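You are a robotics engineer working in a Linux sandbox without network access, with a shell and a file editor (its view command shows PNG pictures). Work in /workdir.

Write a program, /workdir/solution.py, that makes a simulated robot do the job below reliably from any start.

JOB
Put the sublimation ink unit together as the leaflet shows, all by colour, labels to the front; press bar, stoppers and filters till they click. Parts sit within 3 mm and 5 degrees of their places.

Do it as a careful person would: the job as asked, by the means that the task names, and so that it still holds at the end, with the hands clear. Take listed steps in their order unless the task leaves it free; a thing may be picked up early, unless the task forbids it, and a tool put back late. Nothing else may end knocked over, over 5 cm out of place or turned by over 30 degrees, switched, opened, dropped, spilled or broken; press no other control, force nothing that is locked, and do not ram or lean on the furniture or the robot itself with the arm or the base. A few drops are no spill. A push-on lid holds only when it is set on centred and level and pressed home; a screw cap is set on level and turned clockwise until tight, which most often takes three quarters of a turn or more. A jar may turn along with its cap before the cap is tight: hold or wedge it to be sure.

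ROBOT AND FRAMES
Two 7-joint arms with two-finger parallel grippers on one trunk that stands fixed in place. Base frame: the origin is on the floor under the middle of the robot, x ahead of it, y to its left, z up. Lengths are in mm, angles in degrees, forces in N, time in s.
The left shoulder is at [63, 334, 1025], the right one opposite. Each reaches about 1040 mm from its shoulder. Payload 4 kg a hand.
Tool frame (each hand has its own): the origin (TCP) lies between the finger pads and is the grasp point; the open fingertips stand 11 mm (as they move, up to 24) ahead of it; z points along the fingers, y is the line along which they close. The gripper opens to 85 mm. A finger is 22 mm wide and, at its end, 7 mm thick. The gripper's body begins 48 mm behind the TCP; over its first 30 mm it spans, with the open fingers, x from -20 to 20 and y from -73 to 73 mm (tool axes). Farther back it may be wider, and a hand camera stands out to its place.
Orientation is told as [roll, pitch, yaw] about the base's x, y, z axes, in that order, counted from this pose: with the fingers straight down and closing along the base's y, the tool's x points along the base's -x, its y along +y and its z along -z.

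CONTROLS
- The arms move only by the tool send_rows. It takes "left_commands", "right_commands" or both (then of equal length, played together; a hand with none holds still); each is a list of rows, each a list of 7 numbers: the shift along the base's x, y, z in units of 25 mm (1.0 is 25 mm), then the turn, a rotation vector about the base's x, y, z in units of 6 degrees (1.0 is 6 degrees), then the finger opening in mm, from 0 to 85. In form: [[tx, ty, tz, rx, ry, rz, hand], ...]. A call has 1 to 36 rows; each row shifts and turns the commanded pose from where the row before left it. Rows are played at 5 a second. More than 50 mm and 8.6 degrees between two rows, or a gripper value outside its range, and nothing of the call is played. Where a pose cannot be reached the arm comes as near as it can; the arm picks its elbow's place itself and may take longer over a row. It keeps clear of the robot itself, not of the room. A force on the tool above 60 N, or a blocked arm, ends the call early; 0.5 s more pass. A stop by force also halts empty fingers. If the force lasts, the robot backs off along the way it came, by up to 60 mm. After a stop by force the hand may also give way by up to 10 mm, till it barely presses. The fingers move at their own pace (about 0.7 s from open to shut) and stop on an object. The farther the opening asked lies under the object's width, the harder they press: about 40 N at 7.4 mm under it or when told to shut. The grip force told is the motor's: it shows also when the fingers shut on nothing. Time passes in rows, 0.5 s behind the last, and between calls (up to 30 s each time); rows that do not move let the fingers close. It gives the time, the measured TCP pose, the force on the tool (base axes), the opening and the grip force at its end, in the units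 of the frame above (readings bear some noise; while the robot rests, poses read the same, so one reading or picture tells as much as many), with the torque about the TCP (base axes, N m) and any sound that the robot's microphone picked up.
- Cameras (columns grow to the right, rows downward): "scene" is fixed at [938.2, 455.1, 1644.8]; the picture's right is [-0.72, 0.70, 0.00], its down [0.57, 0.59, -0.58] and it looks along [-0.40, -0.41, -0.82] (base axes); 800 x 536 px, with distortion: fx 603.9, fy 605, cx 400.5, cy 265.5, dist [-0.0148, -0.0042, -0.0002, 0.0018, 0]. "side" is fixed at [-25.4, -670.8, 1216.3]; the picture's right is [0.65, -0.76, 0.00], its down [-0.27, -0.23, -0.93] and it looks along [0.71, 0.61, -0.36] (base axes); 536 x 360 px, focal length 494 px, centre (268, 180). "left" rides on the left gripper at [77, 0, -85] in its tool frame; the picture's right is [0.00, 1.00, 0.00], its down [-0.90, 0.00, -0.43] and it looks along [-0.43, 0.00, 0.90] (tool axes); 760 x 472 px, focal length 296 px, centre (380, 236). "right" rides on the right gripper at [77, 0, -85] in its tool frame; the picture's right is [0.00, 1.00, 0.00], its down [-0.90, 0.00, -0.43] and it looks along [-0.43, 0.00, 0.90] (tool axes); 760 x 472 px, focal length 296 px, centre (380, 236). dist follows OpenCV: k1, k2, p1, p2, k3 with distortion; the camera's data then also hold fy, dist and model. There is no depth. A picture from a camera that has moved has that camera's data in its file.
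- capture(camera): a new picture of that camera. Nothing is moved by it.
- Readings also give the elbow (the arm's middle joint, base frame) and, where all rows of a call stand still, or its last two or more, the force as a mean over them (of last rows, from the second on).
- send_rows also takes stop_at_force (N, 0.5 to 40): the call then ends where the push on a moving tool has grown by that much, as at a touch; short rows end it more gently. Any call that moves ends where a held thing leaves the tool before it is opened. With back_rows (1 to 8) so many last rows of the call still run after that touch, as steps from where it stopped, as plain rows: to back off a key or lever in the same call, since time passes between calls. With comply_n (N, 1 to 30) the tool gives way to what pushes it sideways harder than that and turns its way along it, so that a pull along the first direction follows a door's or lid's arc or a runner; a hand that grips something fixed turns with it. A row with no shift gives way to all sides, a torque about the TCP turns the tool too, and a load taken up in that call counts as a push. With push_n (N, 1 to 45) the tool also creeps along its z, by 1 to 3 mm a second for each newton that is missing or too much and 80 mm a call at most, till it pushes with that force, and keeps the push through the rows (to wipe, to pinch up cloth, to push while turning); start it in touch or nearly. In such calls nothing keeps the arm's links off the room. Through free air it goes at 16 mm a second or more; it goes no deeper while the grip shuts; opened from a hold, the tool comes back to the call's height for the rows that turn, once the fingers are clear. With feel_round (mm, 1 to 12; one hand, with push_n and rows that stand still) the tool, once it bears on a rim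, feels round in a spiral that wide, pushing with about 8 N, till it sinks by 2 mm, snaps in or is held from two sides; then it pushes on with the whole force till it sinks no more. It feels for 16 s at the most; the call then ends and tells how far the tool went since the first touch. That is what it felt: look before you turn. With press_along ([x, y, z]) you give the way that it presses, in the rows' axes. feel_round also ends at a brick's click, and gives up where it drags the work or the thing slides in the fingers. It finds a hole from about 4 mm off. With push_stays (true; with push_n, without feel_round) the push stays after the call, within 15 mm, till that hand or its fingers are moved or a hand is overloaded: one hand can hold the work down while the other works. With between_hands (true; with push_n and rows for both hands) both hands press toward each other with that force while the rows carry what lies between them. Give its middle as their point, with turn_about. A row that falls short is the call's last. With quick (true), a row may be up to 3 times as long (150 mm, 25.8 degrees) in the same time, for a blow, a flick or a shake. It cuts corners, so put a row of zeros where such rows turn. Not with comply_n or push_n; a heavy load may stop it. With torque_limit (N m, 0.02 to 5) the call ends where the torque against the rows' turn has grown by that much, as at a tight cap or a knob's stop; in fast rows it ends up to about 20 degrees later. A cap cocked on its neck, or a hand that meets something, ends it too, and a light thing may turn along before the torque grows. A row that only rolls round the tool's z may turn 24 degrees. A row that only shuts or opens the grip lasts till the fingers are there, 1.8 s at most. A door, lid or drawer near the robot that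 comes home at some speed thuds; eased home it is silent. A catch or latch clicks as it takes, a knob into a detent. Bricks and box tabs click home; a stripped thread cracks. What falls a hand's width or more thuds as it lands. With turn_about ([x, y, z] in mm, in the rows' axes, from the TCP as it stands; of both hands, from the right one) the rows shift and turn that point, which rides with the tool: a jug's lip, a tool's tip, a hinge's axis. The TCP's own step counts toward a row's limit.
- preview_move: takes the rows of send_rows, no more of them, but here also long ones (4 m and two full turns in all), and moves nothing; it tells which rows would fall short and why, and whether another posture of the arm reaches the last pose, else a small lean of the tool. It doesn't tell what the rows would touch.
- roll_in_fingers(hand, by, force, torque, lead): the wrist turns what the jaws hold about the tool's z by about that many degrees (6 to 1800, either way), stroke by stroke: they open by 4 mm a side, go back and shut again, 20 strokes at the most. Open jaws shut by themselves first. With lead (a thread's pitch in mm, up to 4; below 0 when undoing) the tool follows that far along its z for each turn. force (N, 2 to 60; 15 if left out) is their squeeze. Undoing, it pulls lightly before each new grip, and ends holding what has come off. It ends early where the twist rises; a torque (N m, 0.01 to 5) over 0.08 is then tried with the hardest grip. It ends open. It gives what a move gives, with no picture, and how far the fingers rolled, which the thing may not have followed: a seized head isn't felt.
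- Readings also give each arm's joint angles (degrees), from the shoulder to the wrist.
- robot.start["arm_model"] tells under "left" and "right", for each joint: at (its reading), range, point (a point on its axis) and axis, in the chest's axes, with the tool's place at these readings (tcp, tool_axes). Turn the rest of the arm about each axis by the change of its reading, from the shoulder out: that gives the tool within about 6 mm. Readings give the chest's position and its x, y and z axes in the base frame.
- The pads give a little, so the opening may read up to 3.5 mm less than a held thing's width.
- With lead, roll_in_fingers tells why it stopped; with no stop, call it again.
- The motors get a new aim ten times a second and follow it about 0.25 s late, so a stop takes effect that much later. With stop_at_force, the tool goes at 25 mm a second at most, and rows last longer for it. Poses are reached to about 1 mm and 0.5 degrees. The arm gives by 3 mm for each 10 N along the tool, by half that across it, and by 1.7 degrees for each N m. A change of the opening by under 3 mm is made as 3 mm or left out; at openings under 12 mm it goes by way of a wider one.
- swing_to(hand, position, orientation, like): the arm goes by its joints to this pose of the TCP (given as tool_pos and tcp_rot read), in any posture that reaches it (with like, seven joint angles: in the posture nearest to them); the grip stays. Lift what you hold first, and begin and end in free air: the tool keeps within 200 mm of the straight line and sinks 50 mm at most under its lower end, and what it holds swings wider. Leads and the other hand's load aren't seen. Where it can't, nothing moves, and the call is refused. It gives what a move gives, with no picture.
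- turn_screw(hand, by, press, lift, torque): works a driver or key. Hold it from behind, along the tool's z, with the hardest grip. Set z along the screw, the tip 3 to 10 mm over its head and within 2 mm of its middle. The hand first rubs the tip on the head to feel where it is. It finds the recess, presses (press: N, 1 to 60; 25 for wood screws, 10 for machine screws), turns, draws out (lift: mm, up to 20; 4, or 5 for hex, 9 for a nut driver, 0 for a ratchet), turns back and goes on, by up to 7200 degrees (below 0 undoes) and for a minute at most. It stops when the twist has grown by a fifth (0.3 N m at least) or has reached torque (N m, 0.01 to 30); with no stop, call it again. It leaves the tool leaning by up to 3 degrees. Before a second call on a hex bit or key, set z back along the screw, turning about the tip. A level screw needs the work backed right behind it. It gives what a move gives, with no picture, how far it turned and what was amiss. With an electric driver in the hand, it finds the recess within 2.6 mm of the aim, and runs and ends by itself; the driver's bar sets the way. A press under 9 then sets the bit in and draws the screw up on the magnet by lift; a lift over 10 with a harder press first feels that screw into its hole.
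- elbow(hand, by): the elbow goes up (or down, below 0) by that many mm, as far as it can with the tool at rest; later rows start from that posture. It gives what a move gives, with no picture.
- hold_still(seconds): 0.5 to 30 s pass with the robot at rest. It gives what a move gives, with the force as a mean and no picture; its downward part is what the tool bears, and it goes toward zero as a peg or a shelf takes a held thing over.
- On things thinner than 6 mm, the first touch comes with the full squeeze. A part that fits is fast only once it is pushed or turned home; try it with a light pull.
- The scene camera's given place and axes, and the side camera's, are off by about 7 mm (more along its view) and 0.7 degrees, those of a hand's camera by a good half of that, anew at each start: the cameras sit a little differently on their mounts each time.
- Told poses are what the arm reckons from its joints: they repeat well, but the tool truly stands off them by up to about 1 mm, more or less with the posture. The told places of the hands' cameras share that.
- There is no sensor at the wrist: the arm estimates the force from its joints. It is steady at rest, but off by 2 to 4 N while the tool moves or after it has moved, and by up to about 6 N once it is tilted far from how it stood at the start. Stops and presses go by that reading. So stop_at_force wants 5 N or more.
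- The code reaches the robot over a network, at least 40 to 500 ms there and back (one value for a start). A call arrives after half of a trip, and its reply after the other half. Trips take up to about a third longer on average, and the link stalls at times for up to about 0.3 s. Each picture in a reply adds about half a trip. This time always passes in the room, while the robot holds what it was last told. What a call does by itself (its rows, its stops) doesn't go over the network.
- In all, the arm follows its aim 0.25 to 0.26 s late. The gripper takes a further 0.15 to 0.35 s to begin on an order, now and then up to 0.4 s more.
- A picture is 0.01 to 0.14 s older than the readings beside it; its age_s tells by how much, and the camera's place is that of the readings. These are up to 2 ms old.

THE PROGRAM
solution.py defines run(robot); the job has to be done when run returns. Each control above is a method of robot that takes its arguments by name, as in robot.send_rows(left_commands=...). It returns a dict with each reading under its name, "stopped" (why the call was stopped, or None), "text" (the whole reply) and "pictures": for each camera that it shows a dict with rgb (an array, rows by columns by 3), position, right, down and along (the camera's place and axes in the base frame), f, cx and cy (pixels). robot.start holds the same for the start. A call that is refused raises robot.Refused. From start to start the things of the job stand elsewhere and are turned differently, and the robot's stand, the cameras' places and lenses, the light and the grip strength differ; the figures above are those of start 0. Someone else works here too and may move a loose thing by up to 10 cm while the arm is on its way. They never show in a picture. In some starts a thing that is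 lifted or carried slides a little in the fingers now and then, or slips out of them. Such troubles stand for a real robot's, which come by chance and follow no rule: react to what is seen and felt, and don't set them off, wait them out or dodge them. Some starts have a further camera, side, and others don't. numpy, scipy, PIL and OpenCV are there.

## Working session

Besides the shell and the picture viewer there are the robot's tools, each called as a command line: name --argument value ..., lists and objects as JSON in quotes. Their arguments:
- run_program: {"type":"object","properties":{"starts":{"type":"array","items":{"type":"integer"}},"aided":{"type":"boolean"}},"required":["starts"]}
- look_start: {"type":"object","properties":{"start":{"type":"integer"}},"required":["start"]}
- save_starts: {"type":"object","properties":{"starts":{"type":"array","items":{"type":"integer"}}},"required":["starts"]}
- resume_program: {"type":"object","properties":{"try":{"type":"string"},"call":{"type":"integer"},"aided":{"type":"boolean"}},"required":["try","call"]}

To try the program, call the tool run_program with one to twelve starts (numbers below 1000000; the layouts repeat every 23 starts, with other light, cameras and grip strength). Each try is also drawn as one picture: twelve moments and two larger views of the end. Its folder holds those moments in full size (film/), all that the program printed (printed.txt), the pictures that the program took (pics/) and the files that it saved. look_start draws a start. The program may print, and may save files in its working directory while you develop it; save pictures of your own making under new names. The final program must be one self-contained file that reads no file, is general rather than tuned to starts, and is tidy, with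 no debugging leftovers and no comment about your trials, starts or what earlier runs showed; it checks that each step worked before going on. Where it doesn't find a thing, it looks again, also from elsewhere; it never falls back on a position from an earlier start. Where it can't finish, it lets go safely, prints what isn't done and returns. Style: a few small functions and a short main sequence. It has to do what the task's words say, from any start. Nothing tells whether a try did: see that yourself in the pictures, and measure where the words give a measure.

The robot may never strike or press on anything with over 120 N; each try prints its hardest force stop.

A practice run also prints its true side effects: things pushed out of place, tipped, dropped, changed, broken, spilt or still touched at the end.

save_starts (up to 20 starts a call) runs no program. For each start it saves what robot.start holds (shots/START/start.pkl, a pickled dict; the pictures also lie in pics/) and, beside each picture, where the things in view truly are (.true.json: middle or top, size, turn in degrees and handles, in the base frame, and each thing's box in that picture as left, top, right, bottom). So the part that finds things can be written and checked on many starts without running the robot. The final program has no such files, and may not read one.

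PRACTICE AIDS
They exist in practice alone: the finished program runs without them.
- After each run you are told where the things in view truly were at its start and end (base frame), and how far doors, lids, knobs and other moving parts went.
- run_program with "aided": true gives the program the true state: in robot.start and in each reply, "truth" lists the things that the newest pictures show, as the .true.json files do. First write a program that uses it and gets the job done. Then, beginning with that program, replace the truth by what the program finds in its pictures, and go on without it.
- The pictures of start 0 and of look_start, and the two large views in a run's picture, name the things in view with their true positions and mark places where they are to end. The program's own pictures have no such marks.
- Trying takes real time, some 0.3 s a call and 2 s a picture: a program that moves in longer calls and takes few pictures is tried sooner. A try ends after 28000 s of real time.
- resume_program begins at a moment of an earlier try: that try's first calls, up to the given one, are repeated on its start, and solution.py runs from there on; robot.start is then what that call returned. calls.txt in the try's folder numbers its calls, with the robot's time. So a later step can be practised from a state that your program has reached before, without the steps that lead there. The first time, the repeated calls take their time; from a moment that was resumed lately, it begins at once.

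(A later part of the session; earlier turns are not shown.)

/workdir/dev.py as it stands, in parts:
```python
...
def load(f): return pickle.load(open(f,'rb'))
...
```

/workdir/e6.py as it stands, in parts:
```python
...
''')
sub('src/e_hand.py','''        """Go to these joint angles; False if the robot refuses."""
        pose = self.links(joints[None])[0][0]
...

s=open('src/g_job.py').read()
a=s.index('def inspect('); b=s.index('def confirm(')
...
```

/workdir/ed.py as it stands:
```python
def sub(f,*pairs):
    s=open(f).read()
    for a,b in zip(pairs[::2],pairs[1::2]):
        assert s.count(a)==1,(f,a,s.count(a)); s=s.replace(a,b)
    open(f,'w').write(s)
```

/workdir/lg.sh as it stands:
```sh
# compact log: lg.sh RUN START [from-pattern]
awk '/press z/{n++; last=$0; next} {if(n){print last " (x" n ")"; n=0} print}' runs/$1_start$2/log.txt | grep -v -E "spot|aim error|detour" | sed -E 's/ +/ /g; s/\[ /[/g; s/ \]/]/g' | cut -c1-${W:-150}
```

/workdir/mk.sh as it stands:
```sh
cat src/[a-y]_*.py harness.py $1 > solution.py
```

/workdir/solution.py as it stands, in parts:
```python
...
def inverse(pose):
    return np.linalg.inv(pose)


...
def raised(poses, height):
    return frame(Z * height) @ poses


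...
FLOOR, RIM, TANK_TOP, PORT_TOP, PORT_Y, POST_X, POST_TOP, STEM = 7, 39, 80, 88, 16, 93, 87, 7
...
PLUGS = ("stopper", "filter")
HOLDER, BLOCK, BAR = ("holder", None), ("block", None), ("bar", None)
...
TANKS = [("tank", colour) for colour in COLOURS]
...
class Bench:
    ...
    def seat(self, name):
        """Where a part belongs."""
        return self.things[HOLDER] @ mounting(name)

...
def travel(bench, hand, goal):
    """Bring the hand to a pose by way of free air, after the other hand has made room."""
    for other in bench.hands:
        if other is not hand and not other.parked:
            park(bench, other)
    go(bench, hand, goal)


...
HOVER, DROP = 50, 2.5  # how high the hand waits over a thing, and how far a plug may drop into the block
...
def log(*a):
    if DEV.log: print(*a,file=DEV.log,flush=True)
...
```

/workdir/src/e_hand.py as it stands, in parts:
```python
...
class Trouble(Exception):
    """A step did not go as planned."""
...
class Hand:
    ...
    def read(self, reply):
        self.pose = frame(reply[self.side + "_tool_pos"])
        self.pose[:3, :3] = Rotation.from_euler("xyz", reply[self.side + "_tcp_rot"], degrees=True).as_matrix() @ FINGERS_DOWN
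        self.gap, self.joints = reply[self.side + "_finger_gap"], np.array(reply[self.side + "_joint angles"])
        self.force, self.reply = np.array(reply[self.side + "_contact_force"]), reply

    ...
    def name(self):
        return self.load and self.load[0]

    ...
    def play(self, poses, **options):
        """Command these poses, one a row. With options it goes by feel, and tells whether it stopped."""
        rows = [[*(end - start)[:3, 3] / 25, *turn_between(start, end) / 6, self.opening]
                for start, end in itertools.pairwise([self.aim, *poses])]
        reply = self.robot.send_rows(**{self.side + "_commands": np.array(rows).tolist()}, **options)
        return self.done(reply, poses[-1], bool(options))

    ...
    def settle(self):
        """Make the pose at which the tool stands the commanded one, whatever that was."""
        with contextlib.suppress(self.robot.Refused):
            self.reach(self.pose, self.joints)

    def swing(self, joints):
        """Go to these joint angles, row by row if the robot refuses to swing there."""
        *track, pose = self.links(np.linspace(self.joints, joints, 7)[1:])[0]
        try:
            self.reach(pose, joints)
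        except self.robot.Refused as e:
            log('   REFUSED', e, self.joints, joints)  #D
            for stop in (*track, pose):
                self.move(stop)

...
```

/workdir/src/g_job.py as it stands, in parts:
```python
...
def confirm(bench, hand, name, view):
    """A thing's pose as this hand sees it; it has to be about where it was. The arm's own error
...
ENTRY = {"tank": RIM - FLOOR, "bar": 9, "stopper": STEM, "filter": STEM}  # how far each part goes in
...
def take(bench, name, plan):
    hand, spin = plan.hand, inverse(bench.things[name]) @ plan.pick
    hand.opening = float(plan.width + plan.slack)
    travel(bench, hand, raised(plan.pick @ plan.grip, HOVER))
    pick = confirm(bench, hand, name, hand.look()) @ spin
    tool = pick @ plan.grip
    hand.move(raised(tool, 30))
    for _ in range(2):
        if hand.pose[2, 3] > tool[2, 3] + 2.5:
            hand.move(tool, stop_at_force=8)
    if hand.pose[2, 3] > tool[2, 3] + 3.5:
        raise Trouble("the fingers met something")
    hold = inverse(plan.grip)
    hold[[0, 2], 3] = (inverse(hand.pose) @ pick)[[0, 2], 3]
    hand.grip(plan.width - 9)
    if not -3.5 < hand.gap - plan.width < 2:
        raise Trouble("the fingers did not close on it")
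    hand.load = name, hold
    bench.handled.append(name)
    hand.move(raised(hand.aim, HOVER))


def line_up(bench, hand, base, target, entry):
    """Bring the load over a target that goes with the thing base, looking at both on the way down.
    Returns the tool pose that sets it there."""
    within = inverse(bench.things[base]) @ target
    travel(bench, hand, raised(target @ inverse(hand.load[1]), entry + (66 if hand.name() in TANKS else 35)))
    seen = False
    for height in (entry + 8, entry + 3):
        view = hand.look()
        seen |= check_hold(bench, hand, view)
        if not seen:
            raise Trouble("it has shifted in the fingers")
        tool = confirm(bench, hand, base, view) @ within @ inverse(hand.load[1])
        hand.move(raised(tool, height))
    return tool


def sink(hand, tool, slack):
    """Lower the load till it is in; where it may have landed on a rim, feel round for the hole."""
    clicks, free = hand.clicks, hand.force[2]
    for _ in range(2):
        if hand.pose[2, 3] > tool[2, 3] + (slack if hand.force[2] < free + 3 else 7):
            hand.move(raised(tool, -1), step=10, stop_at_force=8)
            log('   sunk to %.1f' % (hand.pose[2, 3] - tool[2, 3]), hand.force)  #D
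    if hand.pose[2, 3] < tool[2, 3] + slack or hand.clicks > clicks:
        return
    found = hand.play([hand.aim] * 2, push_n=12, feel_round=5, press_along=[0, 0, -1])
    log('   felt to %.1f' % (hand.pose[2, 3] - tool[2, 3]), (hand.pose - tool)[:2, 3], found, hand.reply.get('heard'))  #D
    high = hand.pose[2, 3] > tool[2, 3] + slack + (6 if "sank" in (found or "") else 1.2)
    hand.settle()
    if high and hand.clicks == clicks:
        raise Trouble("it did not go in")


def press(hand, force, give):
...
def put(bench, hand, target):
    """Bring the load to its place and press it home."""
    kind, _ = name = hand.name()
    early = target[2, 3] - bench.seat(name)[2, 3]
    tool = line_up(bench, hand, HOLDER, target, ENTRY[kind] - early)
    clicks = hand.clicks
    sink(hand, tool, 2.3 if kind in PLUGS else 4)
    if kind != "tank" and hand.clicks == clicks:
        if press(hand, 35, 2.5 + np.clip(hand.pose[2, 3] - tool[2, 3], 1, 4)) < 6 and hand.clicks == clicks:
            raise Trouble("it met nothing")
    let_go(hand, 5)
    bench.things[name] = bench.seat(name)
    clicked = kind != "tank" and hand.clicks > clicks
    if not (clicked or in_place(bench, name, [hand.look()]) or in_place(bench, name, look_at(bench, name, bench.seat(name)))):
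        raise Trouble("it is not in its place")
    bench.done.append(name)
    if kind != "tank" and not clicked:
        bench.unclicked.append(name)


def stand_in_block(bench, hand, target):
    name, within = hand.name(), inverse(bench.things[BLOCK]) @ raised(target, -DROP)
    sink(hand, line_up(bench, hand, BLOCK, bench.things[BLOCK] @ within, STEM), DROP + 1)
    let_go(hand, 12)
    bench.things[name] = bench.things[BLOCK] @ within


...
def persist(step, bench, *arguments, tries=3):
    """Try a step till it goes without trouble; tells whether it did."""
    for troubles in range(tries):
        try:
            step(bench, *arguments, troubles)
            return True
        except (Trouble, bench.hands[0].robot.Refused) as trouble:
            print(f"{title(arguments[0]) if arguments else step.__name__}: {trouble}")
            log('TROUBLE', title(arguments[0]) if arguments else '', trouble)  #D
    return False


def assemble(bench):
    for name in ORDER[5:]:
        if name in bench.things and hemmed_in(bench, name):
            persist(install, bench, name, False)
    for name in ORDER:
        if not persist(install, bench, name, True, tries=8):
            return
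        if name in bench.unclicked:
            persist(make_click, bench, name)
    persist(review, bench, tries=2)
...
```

```bash
cd /workdir && cp -r src src_old5 && cat > e1.py <<'EOF'
from ed import sub
sub('src/g_job.py',
'''    hold[[0, 2], 3] = (inverse(hand.pose) @ pick)[[0, 2], 3]
''','''    hold[[0, 2], 3] = (inverse(hand.pose) @ pick)[[0, 2], 3]
    if name[0] in PLUGS and pick[2, 2] < .9:
        hold[2, 3] -= 2  # closing fingers draw a lying plug in a little
''',
'''def line_up(bench, hand, base, target, entry):
    """Bring the load over a target that goes with the thing base, looking at both on the way down.
    Returns the tool pose that sets it there."""
    within = inverse(bench.things[base]) @ target
    travel(bench, hand, raised(target @ inverse(hand.load[1]), entry + (66 if hand.name() in TANKS else 35)))
''','''def line_up(bench, hand, base, within, entry, beyond):
    """Bring the load over its place within the thing base, looking at both on the way down; beyond
    is a share of its distance from the camera by which to aim farther. Returns the tool pose that sets it there."""
    tool = bench.things[base] @ within @ inverse(hand.load[1])
    travel(bench, hand, raised(tool, entry + (66 if hand.name() in TANKS else 35)))
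''',
'''        tool = confirm(bench, hand, base, view) @ within @ inverse(hand.load[1])
''','''        tool = confirm(bench, hand, base, view) @ within @ inverse(hand.load[1])
        tool[:2, 3] += (hand.pose - view.told)[:2, 3] * beyond
''',
'''    """Lower the load till it is in; where it may have landed on a rim, feel round for the hole."""
''','''    """Lower the load, and where it lands on a rim, feel round for the hole. Tells whether it is in."""
''',
'''        return
    found = hand.play([hand.aim] * 2, push_n=12, feel_round=5, press_along=[0, 0, -1])
    log('   felt to %.1f' % (hand.pose[2, 3] - tool[2, 3]), (hand.pose - tool)[:2, 3], found, hand.reply.get('heard'))  #D
    high = hand.pose[2, 3] > tool[2, 3] + slack + (6 if "sank" in (found or "") else 1.2)
    hand.settle()
    if high and hand.clicks == clicks:
        raise Trouble("it did not go in")
''','''        return True
    hand.play([hand.aim] * 2, push_n=12, feel_round=5, press_along=[0, 0, -1])
    log('   felt to %.1f' % (hand.pose[2, 3] - tool[2, 3]), (hand.pose - tool)[:2, 3], hand.reply['stopped'], hand.reply.get('heard'))  #D
    low = hand.pose[2, 3] < tool[2, 3] + slack + 1.2
    hand.settle()
    return low or hand.clicks > clicks


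def insert(bench, hand, base, within, entry, slack):
    """Bring the load into its place within the thing base; returns the tool pose that was aimed at."""
    for beyond in (0, .03, -.03):
        tool = line_up(bench, hand, base, within, entry, beyond)
        if sink(hand, tool, slack):
            return tool
    raise Trouble("it did not go in")
''',
'''    early = target[2, 3] - bench.seat(name)[2, 3]
    tool = line_up(bench, hand, HOLDER, target, ENTRY[kind] - early)
    clicks = hand.clicks
    sink(hand, tool, 2.3 if kind in PLUGS else 4)
''','''    entry, clicks = ENTRY[kind] - (target - bench.seat(name))[2, 3], hand.clicks
    tool = insert(bench, hand, HOLDER, inverse(bench.things[HOLDER]) @ target, entry, 2.3 if kind in PLUGS else 4)
''',
'''    sink(hand, line_up(bench, hand, BLOCK, bench.things[BLOCK] @ within, STEM), DROP + 1)
''','''    insert(bench, hand, BLOCK, within, STEM, DROP + 1)
''')
sub('src/e_hand.py',
'''        except self.robot.Refused as e:
            log('   REFUSED', e, self.joints, joints)  #D
''','''        except self.robot.Refused:
            log('   REFUSED', self.joints, joints)  #D
''')
EOF
python e1.py && cat > final.sh <<'EOF'
cat src/[a-y]_*.py | grep -v '#D$' | python -c "import sys; sys.stdout.write(sys.stdin.read().rstrip()+'\n')" > solution.py
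EOF
sh final.sh && python -c "import ast,sys; ast.parse(open('solution.py').read())" && grep -n -E "\blog\(|report\(|state\(|DEBUG|dev_|show\(" solution.py; wc solution.py; python -m pyflakes solution.py 2>&1 | head; grep -c "heard" runs/029*/moves.txt; grep -h -o "'heard': '[^']*'" runs/02[69]*/moves.txt | sort | uniq -c
```

```text
387:    shades = np.log(image + 12)
 1533 10276 77359 solution.py
python3.13: No module named pyflakes
runs/029_start121/moves.txt:9
runs/029_start128/moves.txt:9
runs/029_start129/moves.txt:9
runs/029_start130/moves.txt:8
runs/029_start132/moves.txt:10
runs/029_start134/moves.txt:10
     97 'heard': 'snap'
      7 'heard': 'thud'
      1 'heard': 'thud, thud, thud'
      1 'heard': 'thud, thud, thud, thud'
```

```bash
cd /workdir && sh mk.sh && python -c "import ast; ast.parse(open('solution.py').read())"
```

```text
(no output)
```

run_program --starts '[139,141,146,150,154,156]' --aided true

```text
start 139: the program ran to its end; ended at 2029 s after 1115 calls; force stops 0; side effects: none; picture: runs/030_start139/film.png
truly, at the start (base frame, mm): ink tank holder middle [691.0, 38.0, 808.0], turned -90.0 degrees; cyan ink tank middle [585.0, 225.0, 804.0], turned -86.0 degrees; magenta ink tank middle [738.0, 364.0, 804.0], turned -138.0 degrees; yellow ink tank middle [742.0, 257.0, 804.0], turned -81.0 degrees; black ink tank middle [595.0, 327.0, 804.0], turned 96.0 degrees; retaining bar middle [575.0, 108.0, 779.0], turned -62.0 degrees; cyan fill stopper middle [715.0, -152.0, 767.0], turned -28.0 degrees; magenta fill stopper middle [579.0, -20.0, 775.0], turned -89.0 degrees; yellow fill stopper middle [532.0, -167.0, 767.0], turned 11.0 degrees; black fill stopper middle [673.0, -150.0, 767.0],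 turned 40.0 degrees; cyan air filter middle [519.0, -68.0, 768.0], turned 50.0 degrees; magenta air filter middle [752.0, -84.0, 768.0], turned 117.0 degrees; yellow air filter middle [521.0, -17.0, 768.0], turned -72.0 degrees; black air filter middle [623.0, -103.0, 780.0], turned -89.0 degrees; leaflet middle [693.0, -435.0, 893.0], turned -104.0 degrees; plug block middle [601.0, -83.0, 766.0], turned -89.0 degrees
truly, at the end (base frame, mm): ink tank holder middle [691.0, 38.0, 808.0], turned -90.0 degrees; cyan ink tank middle [691.0, 133.0, 811.0], turned -90.0 degrees; magenta ink tank middle [691.0, 91.0, 811.0], turned -90.0 degrees; yellow ink tank middle [691.0, 48.0, 811.0], turned -90.0 degrees; black ink tank middle [691.0, 7.0, 811.0], turned -90.0 degrees; retaining bar middle [690.0, 70.0, 866.0], turned 90.0 degrees; cyan fill stopper middle [675.0, 133.0, 858.0], turned 165.0 degrees; magenta fill stopper middle [675.0, 91.0, 858.0], turned -28.0 degrees; yellow fill stopper middle [675.0, 48.0, 858.0], turned -158.0 degrees; black fill stopper middle [675.0, 7.0, 858.0], turned 141.0 degrees; cyan air filter middle [707.0, 133.0, 863.0], turned 57.0 degrees; magenta air filter middle [707.0, 91.0, 863.0], turned -11.0 degrees; yellow air filter middle [707.0, 48.0, 863.0], turned -103.0 degrees; black air filter middle [707.0, 7.0, 863.0], turned 41.0 degrees; window sash middle [342.0, 593.0, 1545.0], turned to 0.0 degrees (shut 0.0, open 80.0)
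truly, parts that move: window sash turns from 0 (shut) to 80 (open) degrees: 0 at the start, 0 to 0 on the way, 0 at the end; sticky roll turns from 0 (shut) to 360 (open) degrees: 0 at the start, 0 to 0 on the way, 0 at the end
cyan filter: it is not in its place
cyan filter: the cyan filter was not found
cyan filter: the cyan filter is not where it was
The unit is assembled.

start 141: the program ran to its end; ended at 2222 s after 1392 calls; force stops 0; side effects: none; picture: runs/030_start141/film.png
truly, at the start (base frame, mm): ink tank holder middle [783.0, 89.0, 808.0], turned 91.0 degrees; cyan ink tank middle [584.0, 73.0, 804.0], turned 52.0 degrees; magenta ink tank middle [605.0, 437.0, 804.0], turned 119.0 degrees; yellow ink tank middle [698.0, 245.0, 804.0], turned -76.0 degrees; black ink tank middle [806.0, 339.0, 804.0], turned 24.0 degrees; retaining bar middle [568.0, 251.0, 766.0], turned -89.0 degrees; cyan fill stopper middle [724.0, -78.0, 767.0], turned -75.0 degrees; magenta fill stopper middle [645.0, 222.0, 767.0], turned 76.0 degrees; yellow fill stopper middle [691.0, 177.0, 767.0], turned -19.0 degrees; black fill stopper middle [670.0, 131.0, 767.0], turned -91.0 degrees; cyan air filter middle [562.0, -56.0, 768.0], turned 172.0 degrees; magenta air filter middle [704.0, -6.0, 768.0], turned 161.0 degrees; yellow air filter middle [697.0, 80.0, 768.0], turned -111.0 degrees; black air filter middle [627.0, 168.0, 768.0], turned -167.0 degrees; plug block middle [630.0, -55.0, 766.0], turned -90.0 degrees
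truly, at the end (base frame, mm): ink tank holder middle [783.0, 89.0, 808.0], turned 91.0 degrees; cyan ink tank middle [785.0, -5.0, 811.0], turned 91.0 degrees; magenta ink tank middle [785.0, 37.0, 811.0], turned 91.0 degrees; yellow ink tank middle [784.0, 78.0, 811.0], turned 91.0 degrees; black ink tank middle [784.0, 120.0, 811.0], turned 91.0 degrees; retaining bar middle [785.0, 57.0, 866.0], turned 91.0 degrees; cyan fill stopper middle [724.0, -78.0, 767.0], turned -75.0 degrees; magenta fill stopper middle [611.0, 1.0, 779.0], turned 52.0 degrees; yellow fill stopper middle [691.0, 177.0, 767.0], turned -19.0 degrees; black fill stopper middle [670.0, 131.0, 767.0], turned -91.0 degrees; cyan air filter middle [562.0, -56.0, 768.0], turned 172.0 degrees; magenta air filter middle [704.0, -6.0, 768.0], turned 161.0 degrees; yellow air filter middle [697.0, 80.0, 768.0], turned -111.0 degrees; black air filter middle [627.0, 168.0, 768.0], turned -167.0 degrees
truly, parts that move: sticky roll turns from 0 (shut) to 360 (open) degrees: 0 at the start, 0 to 0 on the way, 0 at the end
black tank: it slipped out of the fingers
magenta stopper: the fingers did not close on it
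magenta stopper: the magenta stopper is not where it was
magenta stopper: the magenta stopper was not found
magenta stopper: the magenta stopper was not found
magenta stopper: the magenta stopper was not found
magenta stopper: the magenta stopper was not found
magenta stopper: the magenta stopper was not found
magenta stopper: the magenta stopper was not found
Not done: magenta stopper, yellow stopper, cyan stopper, black stopper, magenta filter, yellow filter, cyan filter, black filter

start 146: the program ran to its end; ended at 1402 s after 856 calls; force stops 0; side effects: none; picture: runs/030_start146/film.png
truly, at the start (base frame, mm): ink tank holder middle [691.0, 88.0, 808.0], turned -90.0 degrees; cyan ink tank middle [595.0, 236.0, 804.0], turned 166.0 degrees; magenta ink tank middle [778.0, 297.0, 804.0], turned -47.0 degrees; yellow ink tank middle [663.0, 277.0, 804.0], turned 35.0 degrees; black ink tank middle [555.0, 313.0, 804.0], turned -36.0 degrees; retaining bar middle [507.0, 145.0, 765.0], turned -77.0 degrees; cyan fill stopper middle [734.0, -73.0, 767.0], turned -5.0 degrees; magenta fill stopper middle [519.0, -105.0, 767.0], turned 76.0 degrees; yellow fill stopper middle [516.0, -18.0, 767.0], turned -154.0 degrees; black fill stopper middle [754.0, 171.0, 767.0], turned -9.0 degrees; cyan air filter middle [519.0, -176.0, 768.0], turned 8.0 degrees; magenta air filter middle [601.0, -118.0, 780.0], turned -90.0 degrees; yellow air filter middle [743.0, -125.0, 768.0], turned -92.0 degrees; black air filter middle [669.0, -99.0, 768.0], turned 110.0 degrees; plug block middle [580.0, -55.0, 766.0], turned -90.0 degrees; leaflet middle [693.0, -385.0, 893.0], turned -104.0 degrees
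truly, at the end (base frame, mm): ink tank holder middle [663.0, 100.0, 808.0], turned -91.0 degrees; cyan ink tank middle [663.0, 195.0, 811.0], turned -91.0 degrees; magenta ink tank middle [663.0, 154.0, 811.0], turned -91.0 degrees; yellow ink tank middle [662.0, 111.0, 811.0], turned -91.0 degrees; black ink tank middle [662.0, 69.0, 811.0], turned -90.0 degrees; retaining bar middle [662.0, 132.0, 866.0], turned 89.0 degrees; cyan fill stopper middle [647.0, 195.0, 858.0], turned -143.0 degrees; magenta fill stopper middle [647.0, 154.0, 858.0], turned 163.0 degrees; yellow fill stopper middle [646.0, 112.0, 858.0], turned -162.0 degrees; black fill stopper middle [646.0, 70.0, 858.0], turned -154.0 degrees; cyan air filter middle [679.0, 195.0, 863.0], turned 60.0 degrees; magenta air filter middle [679.0, 154.0, 863.0], turned 160.0 degrees; yellow air filter middle [678.0, 111.0, 863.0], turned 100.0 degrees; black air filter middle [678.0, 69.0, 863.0], turned 173.0 degrees
truly, parts that move: sticky roll turns from 0 (shut) to 360 (open) degrees: 0 at the start, 0 to 0 on the way, 0 at the end
cyan tank: the holder is not where it was
The unit is assembled.

start 150: the program ran to its end; ended at 1192 s after 748 calls; force stops 0; side effects: none; picture: runs/030_start150/film.png
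truly, at the start (base frame, mm): ink tank holder middle [703.0, 42.0, 808.0], turned -90.0 degrees; cyan ink tank middle [573.0, 245.0, 804.0], turned -110.0 degrees; magenta ink tank middle [695.0, 306.0, 804.0], turned 87.0 degrees; yellow ink tank middle [717.0, 235.0, 804.0], turned 164.0 degrees; black ink tank middle [635.0, 394.0, 804.0], turned 110.0 degrees; retaining bar middle [575.0, 108.0, 779.0], turned -62.0 degrees; cyan fill stopper middle [559.0, -126.0, 775.0], turned -90.0 degrees; magenta fill stopper middle [753.0, -120.0, 767.0], turned 136.0 degrees; yellow fill stopper middle [512.0, -107.0, 767.0], turned 108.0 degrees; black fill stopper middle [512.0, -72.0, 767.0], turned -122.0 degrees; cyan air filter middle [515.0, -36.0, 768.0], turned -111.0 degrees; magenta air filter middle [705.0, -136.0, 768.0], turned 38.0 degrees; yellow air filter middle [601.0, -42.0, 780.0], turned -90.0 degrees; black air filter middle [601.0, -126.0, 780.0], turned -90.0 degrees; plug block middle [580.0, -105.0, 766.0], turned -90.0 degrees; leaflet middle [693.0, -435.0, 893.0], turned -104.0 degrees
truly, at the end (base frame, mm): ink tank holder middle [703.0, 42.0, 808.0], turned -90.0 degrees; cyan ink tank middle [703.0, 138.0, 811.0], turned -90.0 degrees; magenta ink tank middle [703.0, 95.0, 811.0], turned -91.0 degrees; yellow ink tank middle [703.0, 53.0, 811.0], turned -90.0 degrees; black ink tank middle [702.0, 11.0, 811.0], turned -90.0 degrees; retaining bar middle [702.0, 74.0, 866.0], turned -90.0 degrees; cyan fill stopper middle [687.0, 138.0, 858.0], turned 169.0 degrees; magenta fill stopper middle [687.0, 95.0, 858.0], turned 169.0 degrees; yellow fill stopper middle [687.0, 53.0, 858.0], turned -163.0 degrees; black fill stopper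 middle [686.0, 11.0, 858.0], turned -159.0 degrees; cyan air filter middle [719.0, 138.0, 863.0], turned 176.0 degrees; magenta air filter middle [719.0, 95.0, 863.0], turned -161.0 degrees; yellow air filter middle [719.0, 53.0, 863.0], turned 0.0 degrees; black air filter middle [718.0, 11.0, 863.0], turned 50.0 degrees; window sash middle [342.0, 593.0, 1545.0], turned to 0.0 degrees (shut 0.0, open 80.0)
truly, parts that move: window sash turns from 0 (shut) to 80 (open) degrees: 0 at the start, 0 to 0 on the way, 0 at the end; sticky roll turns from 0 (shut) to 360 (open) degrees: 0 at the start, 0 to 0 on the way, 0 at the end
The unit is assembled.

start 154: the program ran to its end; ended at 1704 s after 994 calls; force stops 0; side effects: none; picture: runs/030_start154/film.png
truly, at the start (base frame, mm): ink tank holder middle [691.0, 38.0, 808.0], turned -90.0 degrees; cyan ink tank middle [549.0, 253.0, 804.0], turned 30.0 degrees; magenta ink tank middle [782.0, 143.0, 804.0], turned -62.0 degrees; yellow ink tank middle [715.0, 241.0, 804.0], turned -111.0 degrees; black ink tank middle [644.0, 342.0, 804.0], turned 172.0 degrees; retaining bar middle [529.0, 105.0, 766.0], turned -113.0 degrees; cyan fill stopper middle [525.0, -106.0, 767.0], turned 92.0 degrees; magenta fill stopper middle [559.0, -42.0, 775.0], turned -90.0 degrees; yellow fill stopper middle [615.0, 96.0, 767.0], turned 89.0 degrees; black fill stopper middle [559.0, -84.0, 775.0], turned -90.0 degrees; cyan air filter middle [734.0, -134.0, 768.0], turned 77.0 degrees; magenta air filter middle [517.0, -178.0, 768.0], turned 141.0 degrees; yellow air filter middle [753.0, 26.0, 768.0], turned 146.0 degrees; black air filter middle [682.0, -146.0, 768.0], turned 38.0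 degrees; plug block middle [580.0, -105.0, 766.0], turned -90.0 degrees; leaflet middle [693.0, -435.0, 893.0], turned -104.0 degrees
truly, at the end (base frame, mm): ink tank holder middle [691.0, 38.0, 808.0], turned -90.0 degrees; cyan ink tank middle [690.0, 134.0, 811.0], turned -90.0 degrees; magenta ink tank middle [691.0, 91.0, 811.0], turned -90.0 degrees; yellow ink tank middle [690.0, 49.0, 811.0], turned -90.0 degrees; black ink tank middle [690.0, 7.0, 811.0], turned -90.0 degrees; retaining bar middle [690.0, 70.0, 866.0], turned 90.0 degrees; cyan fill stopper middle [674.0, 133.0, 858.0], turned 151.0 degrees; magenta fill stopper middle [675.0, 91.0, 858.0], turned -21.0 degrees; yellow fill stopper middle [674.0, 49.0, 858.0], turned 165.0 degrees; black fill stopper middle [674.0, 7.0, 858.0], turned -22.0 degrees; cyan air filter middle [706.0, 134.0, 863.0], turned -176.0 degrees; magenta air filter middle [707.0, 91.0, 863.0], turned 179.0 degrees; yellow air filter middle [706.0, 49.0, 863.0], turned -59.0 degrees; black air filter middle [706.0, 7.0, 863.0], turned 173.0 degrees
truly, parts that move: sticky roll turns from 0 (shut) to 360 (open) degrees: 0 at the start, 0 to 0 on the way, 0 at the end
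yellow filter: the fingers did not close on it
magenta tank: it slipped out of the fingers
magenta tank: there is no way to take it
The unit is assembled.

start 156: the program ran to its end; ended at 1403 s after 833 calls; force stops 0; side effects: none; picture: runs/030_start156/film.png
truly, at the start (base frame, mm): ink tank holder middle [691.0, 38.0, 808.0], turned -90.0 degrees; cyan ink tank middle [553.0, 244.0, 804.0], turned -88.0 degrees; magenta ink tank middle [649.0, 402.0, 804.0], turned -108.0 degrees; yellow ink tank middle [695.0, 235.0, 804.0], turned -84.0 degrees; black ink tank middle [782.0, 172.0, 804.0], turned -37.0 degrees; retaining bar middle [575.0, 108.0, 779.0], turned -62.0 degrees; cyan fill stopper middle [518.0, -151.0, 767.0], turned 89.0 degrees; magenta fill stopper middle [702.0, -181.0, 767.0], turned 9.0 degrees; yellow fill stopper middle [745.0, -148.0, 767.0], turned 124.0 degrees; black fill stopper middle [512.0, -14.0, 767.0], turned 24.0 degrees; cyan air filter middle [609.0, -72.0, 780.0], turned -95.0 degrees; magenta air filter middle [602.0, -156.0, 780.0], turned -95.0 degrees; yellow air filter middle [752.0, -28.0, 768.0], turned 163.0 degrees; black air filter middle [660.0, -151.0, 768.0], turned 119.0 degrees; plug block middle [586.0, -91.0, 766.0], turned -95.0 degrees; leaflet middle [693.0, -435.0, 893.0], turned -104.0 degrees
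truly, at the end (base frame, mm): ink tank holder middle [691.0, 38.0, 808.0], turned -90.0 degrees; cyan ink tank middle [691.0, 133.0, 811.0], turned -90.0 degrees; magenta ink tank middle [691.0, 92.0, 811.0], turned -90.0 degrees; yellow ink tank middle [690.0, 50.0, 811.0], turned -90.0 degrees; black ink tank middle [691.0, 7.0, 811.0], turned -90.0 degrees; retaining bar middle [690.0, 70.0, 866.0], turned -90.0 degrees; cyan fill stopper middle [675.0, 133.0, 858.0], turned 149.0 degrees; magenta fill stopper middle [675.0, 92.0, 858.0], turned 165.0 degrees; yellow fill stopper middle [674.0, 50.0, 858.0], turned -174.0 degrees; black fill stopper middle [675.0, 7.0, 858.0], turned -163.0 degrees; cyan air filter middle [707.0, 133.0, 863.0], turned -45.0 degrees; magenta air filter middle [707.0, 92.0, 863.0], turned -125.0 degrees; yellow air filter middle [706.0, 50.0, 863.0], turned 60.0 degrees; black air filter middle [707.0, 7.0, 863.0], turned 171.0 degrees; window sash middle [342.0, 593.0, 1545.0], turned to 0.0 degrees (shut 0.0, open 80.0)
truly, parts that move: window sash turns from 0 (shut) to 80 (open) degrees: 0 at the start, 0 to 0 on the way, 0 at the end; sticky roll turns from 0 (shut) to 360 (open) degrees: 0 at the start, 0 to 0 on the way, 0 at the end
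magenta stopper: the magenta stopper is not where it was
black stopper: the black stopper is not where it was
The unit is assembled.
```

```bash
cd /workdir; W=170 sh lg.sh 030 141 | sed -n '/black tank plan/,$p' | head -90
```

```text
black tank plan left cost 7.9 50 12 lean 20 tilt 20>20 [612. 86. 760.] t 397
 w42 sighting black tank | 0.73 err [-1.8 0.1 -1.] 0.4 moved [0.5 0. -1.] 0.0
TROUBLE black tank it slipped out of the fingers
 w45 inspect black tank | 0.28 err [-1.7 0.7 0.] 180.0 | 0.27 (2 180) | 0.20 (15 180)
black tank plan left cost 17.0 34 12 lean 90 tilt 0>0 [655.1 95.3 785.] t 428
 w46 sighting black tank | 0.63 err [-0.7 1.9 -1.3] 180.0 moved [1. 1.2 -1.3] 0.3
black tank plan left cost 8.1 34 12 lean 20 tilt 70>20 [612. 86. 760.] t 462
 w47 sighting black tank | 0.69 err [-2.2 -1.6 -2.4] 180.0 moved [-0.1 -1.5 -2.4] 0.1
black tank plan left cost 3.5 50 12 lean 50 tilt 50>50 final t 505
 w48 sighting black tank | 0.68 err [-2. -0.6 -0.7] 0.3 moved [-1. -1.6 -0.7] 0.7
 w49 hold black tank | 0.71 err [-0.7 2.3 -1.7] 0.3 moved [-0.2 -0.4 -0.3] 0.2
 w49 sighting holder | 0.71 err [-0.8 2.2 -2.4] 0.0 moved [0. -0.2 -2.4] 0.1
 w50 hold black tank | 0.76 err [-1. 2.1 -1.5] 0.2 moved [-0. -0. -0.2] 0.2
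 w50 sighting holder | 0.70 err [-0.6 2.5 -2.] 0.0 moved [0.2 0.3 -2.] 0.0
 sunk to 0.4 [0.5 -0.8 1.6]
 w51 sighting black tank | 0.79 err [-1.5 1.9 -1.4] 0.4 moved [0.6 -0.6 -1.4] 0.4
 w54 inspect bar | 0.87 err [-1.7 0.1 -0.2] 0.2 | 0.59 (19 99) | 0.58 (19 99)
bar plan left cost 2.6 22 12 lean 80 tilt 19>80 final t 572
 w55 sighting bar | 0.82 err [-1.4 -0.1 -0.5] 0.3 moved [0.3 -0.2 -0.3] 0.1
 w56 hold bar | 0.76 err [-1.6 -0.5 -3.2] 10.5 moved [0.4 0.1 -1.4] 5.6
 w56 sighting holder | 0.82 err [-1. -1.1 -3.6] 0.1 moved [-0.4 -3.6 -3.6] 0.1
 w57 hold bar | 0.74 err [-1.7 -0.6 -2.] 0.4 moved [0.1 -0.5 0.3] 0.3
 w57 sighting holder | 0.66 err [-0.9 -1. -3.] 0.0 moved [0.1 0.1 -3.] 0.1
 sunk to 2.5 [-3.8 -1.8 8.1]
 press z -2.0 aim -26.0 [-13.7 2. 29.3] snap drift 1.2 (x9)
 w60 inspect magenta stopper | 0.51 err [-2. 0.3 0.] 0.4
magenta stopper plan right cost 12.1 14 12 lean 27 tilt 63>27 [607.7 8.5 767.5] t 648
 w61 sighting magenta stopper | 0.54 err [-0.1 -3.2 -0.] 0.4 moved [1.9 -3.5 -0.] 0.0
TROUBLE magenta stopper the fingers did not close on it
 w64 inspect magenta stopper | 0.53 err [-2. 1. 0.] 91.0
magenta stopper plan right cost 12.8 14 12 lean 35 tilt 55>35 [607.7 8.5 767.5] t 712
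 w65 sighting magenta stopper | 0.56 err [0.4 -2.9 1.1] 90.7 moved [2.5 -3.9 1.1] 0.3
 w66 hold magenta stopper | 0.45 err [-1.9 1.7 2.1] 4.7 moved [0.1 0.6 -1.3] 0.6
 w66 sighting block | 0.89 err [0.6 -1.2 0.2] 0.1 moved [2. -1.7 0.2] 0.0
 w67 hold magenta stopper | 0.55 err [-1.8 1.9 1.8] 4.9 moved [0.7 0.4 0.4] 0.5
 w67 sighting block | 0.86 err [0.8 -1.5 0.3] 0.1 moved [0.3 -0.3 0.3] 0.0
 sunk to 9.7 [-1.4 0.2 3.3]
 sunk to 9.7 [-1.2 -0.2 2.8]
 felt to 3.2 [-4.3 0.8] stopped in row 2 (right hand): it sank and bears again, or is held from two sides; the commanded pose is now the measured one None
magenta stopper plan left cost 5.4 14 12 lean 27 tilt 27>27 final t 770
 w68 sighting magenta stopper | 0.30 err [-5. 3. -3.2] 45.0 moved [-3.9 -2.5 0.9] 0.0
TROUBLE magenta stopper the magenta stopper is not where it was
 w87 inspect magenta stopper | 0.06 err [265.3 274.9 -11.9] 114.9 | 0.06 (375 121) | 0.04 (402 128)
 w90 inspect magenta stopper | 0.09 err [265.3 273.6 -11.9] 118.1 | 0.07 (374 122) | 0.07 (387 119)
 w93 inspect magenta stopper | 0.08 err [-1.3 0.4 0.1] 100.8 | 0.07 (3 87) | 0.05 (2 73)
 w96 inspect magenta stopper | 0.04 err [183.9 186.4 28.6] 63.1 | 0.04 (251 124) | 0.02 (255 116)
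 w99 inspect magenta stopper | 0.05 err [136. 44.7 75.1] 127.0
 w101 inspect magenta stopper | 0.08 err [313.8 290.6 -11.9] 97.1 | 0.04 (429 79) | 0.04 (390 115)
 w104 inspect magenta stopper | 0.07 err [267.5 269.5 -11.9] 119.2 | 0.06 (412 131) | 0.04 (365 120)
 w107 inspect magenta stopper
 w108 inspect magenta stopper
TROUBLE magenta stopper the magenta stopper was not found
 w111 inspect magenta stopper
 w114 inspect magenta stopper | 0.07 err [0.3 3.1 0.1] 86.2 | 0.06 (2 78) | 0.05 (4 103)
 w117 inspect magenta stopper | 0.07 err [169. 183.3 28.6] 123.5 | 0.05 (264 56) | 0.04 (256 117)
 w120 inspect magenta stopper | 0.01 err [91.1 6.4 75.1] 134.7 | 0.01 (128 72) | 0.00 (119 82)
 w122 inspect magenta stopper | 0.09 err [313.2 290.2 -11.9] 95.0 | 0.03 (423 135) | 0.03 (432 66)
 w125 inspect magenta stopper | 0.07 err [267.6 269.2 -11.9] 116.1 | 0.05 (386 120) | 0.04 (402 124)
 w128 inspect magenta stopper
 w129 inspect magenta stopper
TROUBLE magenta stopper the magenta stopper was not found
 w148 inspect magenta stopper | 0.06 err [265.6 271.6 -11.9] 112.7 | 0.04 (376 125) | 0.04 (385 109)
 w151 inspect magenta stopper | 0.09 err [265.9 274.2 -11.9] 117.7 | 0.05 (378 123) | 0.03 (422 106)
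 w154 inspect magenta stopper | 0.06 err [266.1 279.4 -11.9] 115.5 | 0.06 (375 120) | 0.05 (379 60)
 w157 inspect magenta stopper | 0.08 err [-1.3 0.8 0.1] 77.4 | 0.05 (3 90) | 0.05 (3 83)
 w160 inspect magenta stopper | 0.09 err [171.2 179.3 28.6] 123.6 | 0.06 (254 117) | 0.05 (263 63)
 w163 inspect magenta stopper | 0.03 err [89.5 7.2 75.1] 135.0 | 0.01 (118 85) | 0.01 (126 72)
 w165 inspect magenta stopper | 0.04 err [314.5 292.4 -11.9] 78.8 | 0.03 (423 135) | 0.03 (390 115)
 w168 inspect magenta stopper | 0.09 err [267.4 269.5 -11.9] 117.9 | 0.05 (374 117) | 0.04 (364 122)
 w171 inspect magenta stopper
 w172 inspect magenta stopper
TROUBLE magenta stopper the magenta stopper was not found
 w175 inspect magenta stopper
 w178 inspect magenta stopper | 0.08 err [-1.8 0.4 0.1] 93.8 | 0.07 (1 106) | 0.07 (1 74)
 w181 inspect magenta stopper | 0.09 err [177.8 184.8 28.6] 62.8 | 0.07 (254 117) | 0.02 (249 123)
 w184 inspect magenta stopper | 0.02 err [134.6 39.6 75.1] 132.1 | 0.01 (116 135) | 0.00 (154 131)
 w186 inspect magenta stopper | 0.03 err [305.8 291.4 -11.9] 135.0 | 0.03 (431 76) | 0.02 (425 101)
 w189 inspect magenta stopper | 0.05 err [267.9 270.2 -11.9] 117.3 | 0.04 (390 115) | 0.04 (383 103)
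 w192 inspect magenta stopper
 w193 inspect magenta stopper
TROUBLE magenta stopper the magenta stopper was not found
 w212 inspect magenta stopper
 w215 inspect magenta stopper | 0.09 err [-1.1 1.1 0.1] 108.1 | 0.07 (2 78) | 0.05 (2 105)
 w218 inspect magenta stopper | 0.09 err [171.4 184.7 28.6] 117.2 | 0.07 (261 66) | 0.04 (264 57)
 w221 inspect magenta stopper | 0.01 err [135.8 38.4 75.1] 58.2 | 0.01 (160 127) | 0.00 (155 114)
 w223 inspect magenta stopper | 0.08 err [313.5 290.1 -11.9] 95.9 | 0.05 (389 115) | 0.04 (421 116)
 w226 inspect magenta stopper | 0.08 err [268.1 268.8 -11.9] 119.0 | 0.06 (412 132) | 0.05 (392 77)
 w229 inspect magenta stopper
 w231 inspect magenta stopper
TROUBLE magenta stopper the magenta stopper was not found
```

```bash
cd /workdir && W=160 sh lg.sh 030 139 | sed -n '/cyan filter plan/,$p' | head -70
```

```text
cyan filter plan right cost 5.5 17 12 lean 65 tilt 25>65 final t 1228
 w96 sighting cyan filter | 0.52 err [1.7 -0.9 0.6] 0.3 moved [0.8 -0.8 0.1] 0.6
 w97 hold cyan filter | 0.38 err [-1.5 1.4 0.4] 0.9 moved [0. 2. -0.8] 1.0
 w97 sighting holder | 0.46 err [0.8 1.1 2.] 0.1 moved [2.9 1.5 2.] 0.0
 w98 hold cyan filter | 0.51 err [-2. 1.2 0.1] 0.7 moved [-0.1 -0.6 -0.1] 1.7
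 w98 sighting holder | 0.59 err [0.6 1.1 2.] 0.0 moved [-0.2 0. 2.] 0.1
 sunk to 4.7 [0.2 3.2 6.9]
 felt to -1.9 [4. -2.7] stopped in row 2 (right hand): it sank and bears again, or is held from two sides; the commanded pose is now the measured one None
 press z -1.4 aim -35.0 [-7.4 0.3 36.3] None drift 2.7 (x14)
 w99 sighting cyan filter | 0.25 err [-132.8 28.2 95.1] 90.0 moved [-0.4 -1.9 0.1] 0.0
 w102 sighting cyan filter | 0.42 err [-130.9 25.2 92.6] 90.0 moved [1.5 -4.9 -2.4] 0.0
 w102 sighting cyan filter | 0.07 err [-140.2 30.1 90.6] 90.0 moved [-7.7 0. -4.4] 0.0
 w102 sighting cyan filter | 0.34 err [-130.7 33.5 94.2] 90.0 moved [1.7 3.4 -0.8] 0.0
TROUBLE cyan filter it is not in its place
 w105 inspect cyan filter | 0.09 err [-15. -12.4 1.1] 29.2 | 0.07 (20 22) | 0.05 (26 30)
 w108 inspect cyan filter | 0.09 err [-28.2 12. 1.1] 68.4 | 0.04 (34 148) | 0.04 (40 145)
 w111 inspect cyan filter
 w114 inspect cyan filter | 0.08 err [-149.5 -167. 41.] 17.6 | 0.04 (222 33) | 0.04 (229 28)
 w117 inspect cyan filter | 0.12 err [-188. 14.1 87.5] 109.3 | 0.10 (210 68) | 0.09 (208 116)
TROUBLE cyan filter the cyan filter was not found
 w136 inspect cyan filter | 0.23 err [-1.1 -1. 0.5] 90.9 | 0.04 (38 28) | 0.04 (12 152)
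cyan filter plan left cost 107.0 17 12 lean 65 tilt 25>65 final t 1581
 w137 sighting cyan filter | 0.34 err [-0.8 -0.3 0.6] 91.9 moved [0.3 0.7 0.1] 1.0
TROUBLE cyan filter the cyan filter is not where it was
 w140 inspect cyan filter | 0.15 err [-0.9 -0.9 0.5] 92.9 | 0.10 (23 74) | 0.08 (31 14)
 w143 inspect cyan filter | 0.10 err [-0.3 2. 0.5] 92.3 | 0.09 (3 87) | 0.07 (21 30)
 w146 inspect cyan filter
 w149 inspect cyan filter | 0.08 err [-164.9 -156.4 41.] 8.6 | 0.03 (225 26) | 0.00 (269 165)
 w152 inspect cyan filter | 0.08 err [-191. -3.7 87.5] 67.8 | 0.05 (228 163) | 0.05 (110 161)
 w154 inspect cyan filter
 w157 inspect cyan filter | 0.15 err [-1.9 0.4 0.5] 93.2 | 0.11 (15 141) | 0.10 (16 21)
 w160 inspect cyan filter | 0.08 err [37.9 -40.1 0.5] 140.4 | 0.07 (51 56) | 0.05 (61 68)
cyan filter plan left cost 106.8 17 12 lean 65 tilt 25>25 [587.5 243. 768.5] t 1805
 w161 sighting cyan filter | 0.36 err [-0.7 -0.6 0.1] 92.7 moved [0.2 0.2 -0.4] 0.1
cyan filter plan right cost 5.4 17 12 lean 65 tilt 25>65 final t 1857
 w162 sighting cyan filter | 0.62 err [1.5 -1. 0.4] 90.1 moved [3.5 0. -0.1] 0.9
 w163 hold cyan filter | 0.40 err [-0.6 1.6 1.1] 0.5 moved [0.3 1.6 0.3] 0.3
 w163 sighting holder | 0.46 err [1.4 1.2 2.1] 0.1 moved [2.2 2.3 2.1] 0.2
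 w164 hold cyan filter | 0.49 err [-1. 2. 1.3] 1.8 moved [-0.3 0.3 0.1] 1.9
 w164 sighting holder | 0.54 err [0.4 1.4 2.] 0.3 moved [-1. 0.2 2.] 0.4
 sunk to 5.9 [0.9 2.3 1.5]
 sunk to 6.1 [0.4 2.7 7.4]
 felt to 0.7 [-2.1 1.4] stopped in row 2 (right hand): it sank and bears again, or is held from two sides; the commanded pose is now the measured one None
 press z -1.7 aim -15.0 [-1.6 0.7 14.8] snap drift 0.4 (x6)
 w167 inspect black filter | 0.29 err [0.9 -0.5 0.] 0.0
black filter plan left cost 4.4 17 12 lean 20 tilt 20>20 final t 1944
 w168 sighting black filter | 0.63 err [0. -0.2 -0.9] 0.0 moved [-0.9 0.3 -0.9] 0.0
 w169 hold black filter | 0.54 err [-0.6 -1. -1.2] 0.7 moved [0. 0. -0.7] 0.5
 w169 sighting holder | 0.63 err [-1.3 -0.8 -0.3] 0.1 moved [-1.7 -2.2 -0.3] 0.2
 w170 hold black filter | 0.56 err [-0.7 -0.2 -2.] 0.6 moved [-0.4 0. -0.6] 0.6
 w170 sighting holder | 0.61 err [-1.5 -0.6 -0.6] 0.1 moved [-0.2 0.2 -0.6] 0.1
 sunk to 0.0 [1.5 0.4 2.]
 press z -1.4 aim -16.0 [-1.6 1.8 17.4] snap drift 0.8 (x6)
 w173 sighting cyan tank | 0.71 err [-1.4 0.4 -1.5] 0.4 moved [-0. 1. -1.5] 0.5
 w173 sighting magenta tank | 0.57 err [-1.4 -0.8 -1.3] 0.0 moved [0.1 -0.2 -1.3] 0.2
 w173 sighting yellow tank | 0.59 err [-1.3 -0.3 -0.7] 0.2 moved [0.2 -0.7 -0.7] 0.0
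 w173 sighting black tank | 0.67 err [-2.6 -0.7 0.1] 0.4 moved [-1. -0.1 0.1] 0.5
 w173 sighting bar | 0.71 err [-1. -0.4 -0.6] 0.0 moved [-0.5 0.2 -0.6] 0.1
 w173 sighting magenta stopper | 0.64 err [-0.9 -0. -0.1] 0.0 moved [0.6 0.6 -0.1] 0.0
 w173 sighting yellow stopper | 0.80 err [-1.8 -1.1 -0.4] 0.0 moved [-0.2 -1.6 -0.4] 0.0
 w173 sighting cyan stopper | 0.64 err [-1.5 -0.4 -0.3] 0.0 moved [-0.1 0.2 -0.3] 0.0
 w173 sighting black stopper | 0.81 err [-1.9 -0.6 -0.] 0.0 moved [-0.2 -0. -0.] 0.0
 w173 sighting magenta filter | 0.67 err [-1.2 -0.9 -0.2] 0.0 moved [0.2 -0.2 -0.2] 0.0
 w173 sighting yellow filter | 0.68 err [-1.3 -0.3 -0.1] 0.0 moved [0.2 -0.7 -0.1] 0.0
 w173 sighting cyan filter | 0.62 err [-1.4 -0.1 -0.3] 0.0 moved [-0.1 0.6 -0.3] 0.0
 w173 sighting black filter | 0.64 err [-1.5 -0.5 -0.4] 0.0 moved [0.2 0.2 -0.4] 0.0
```

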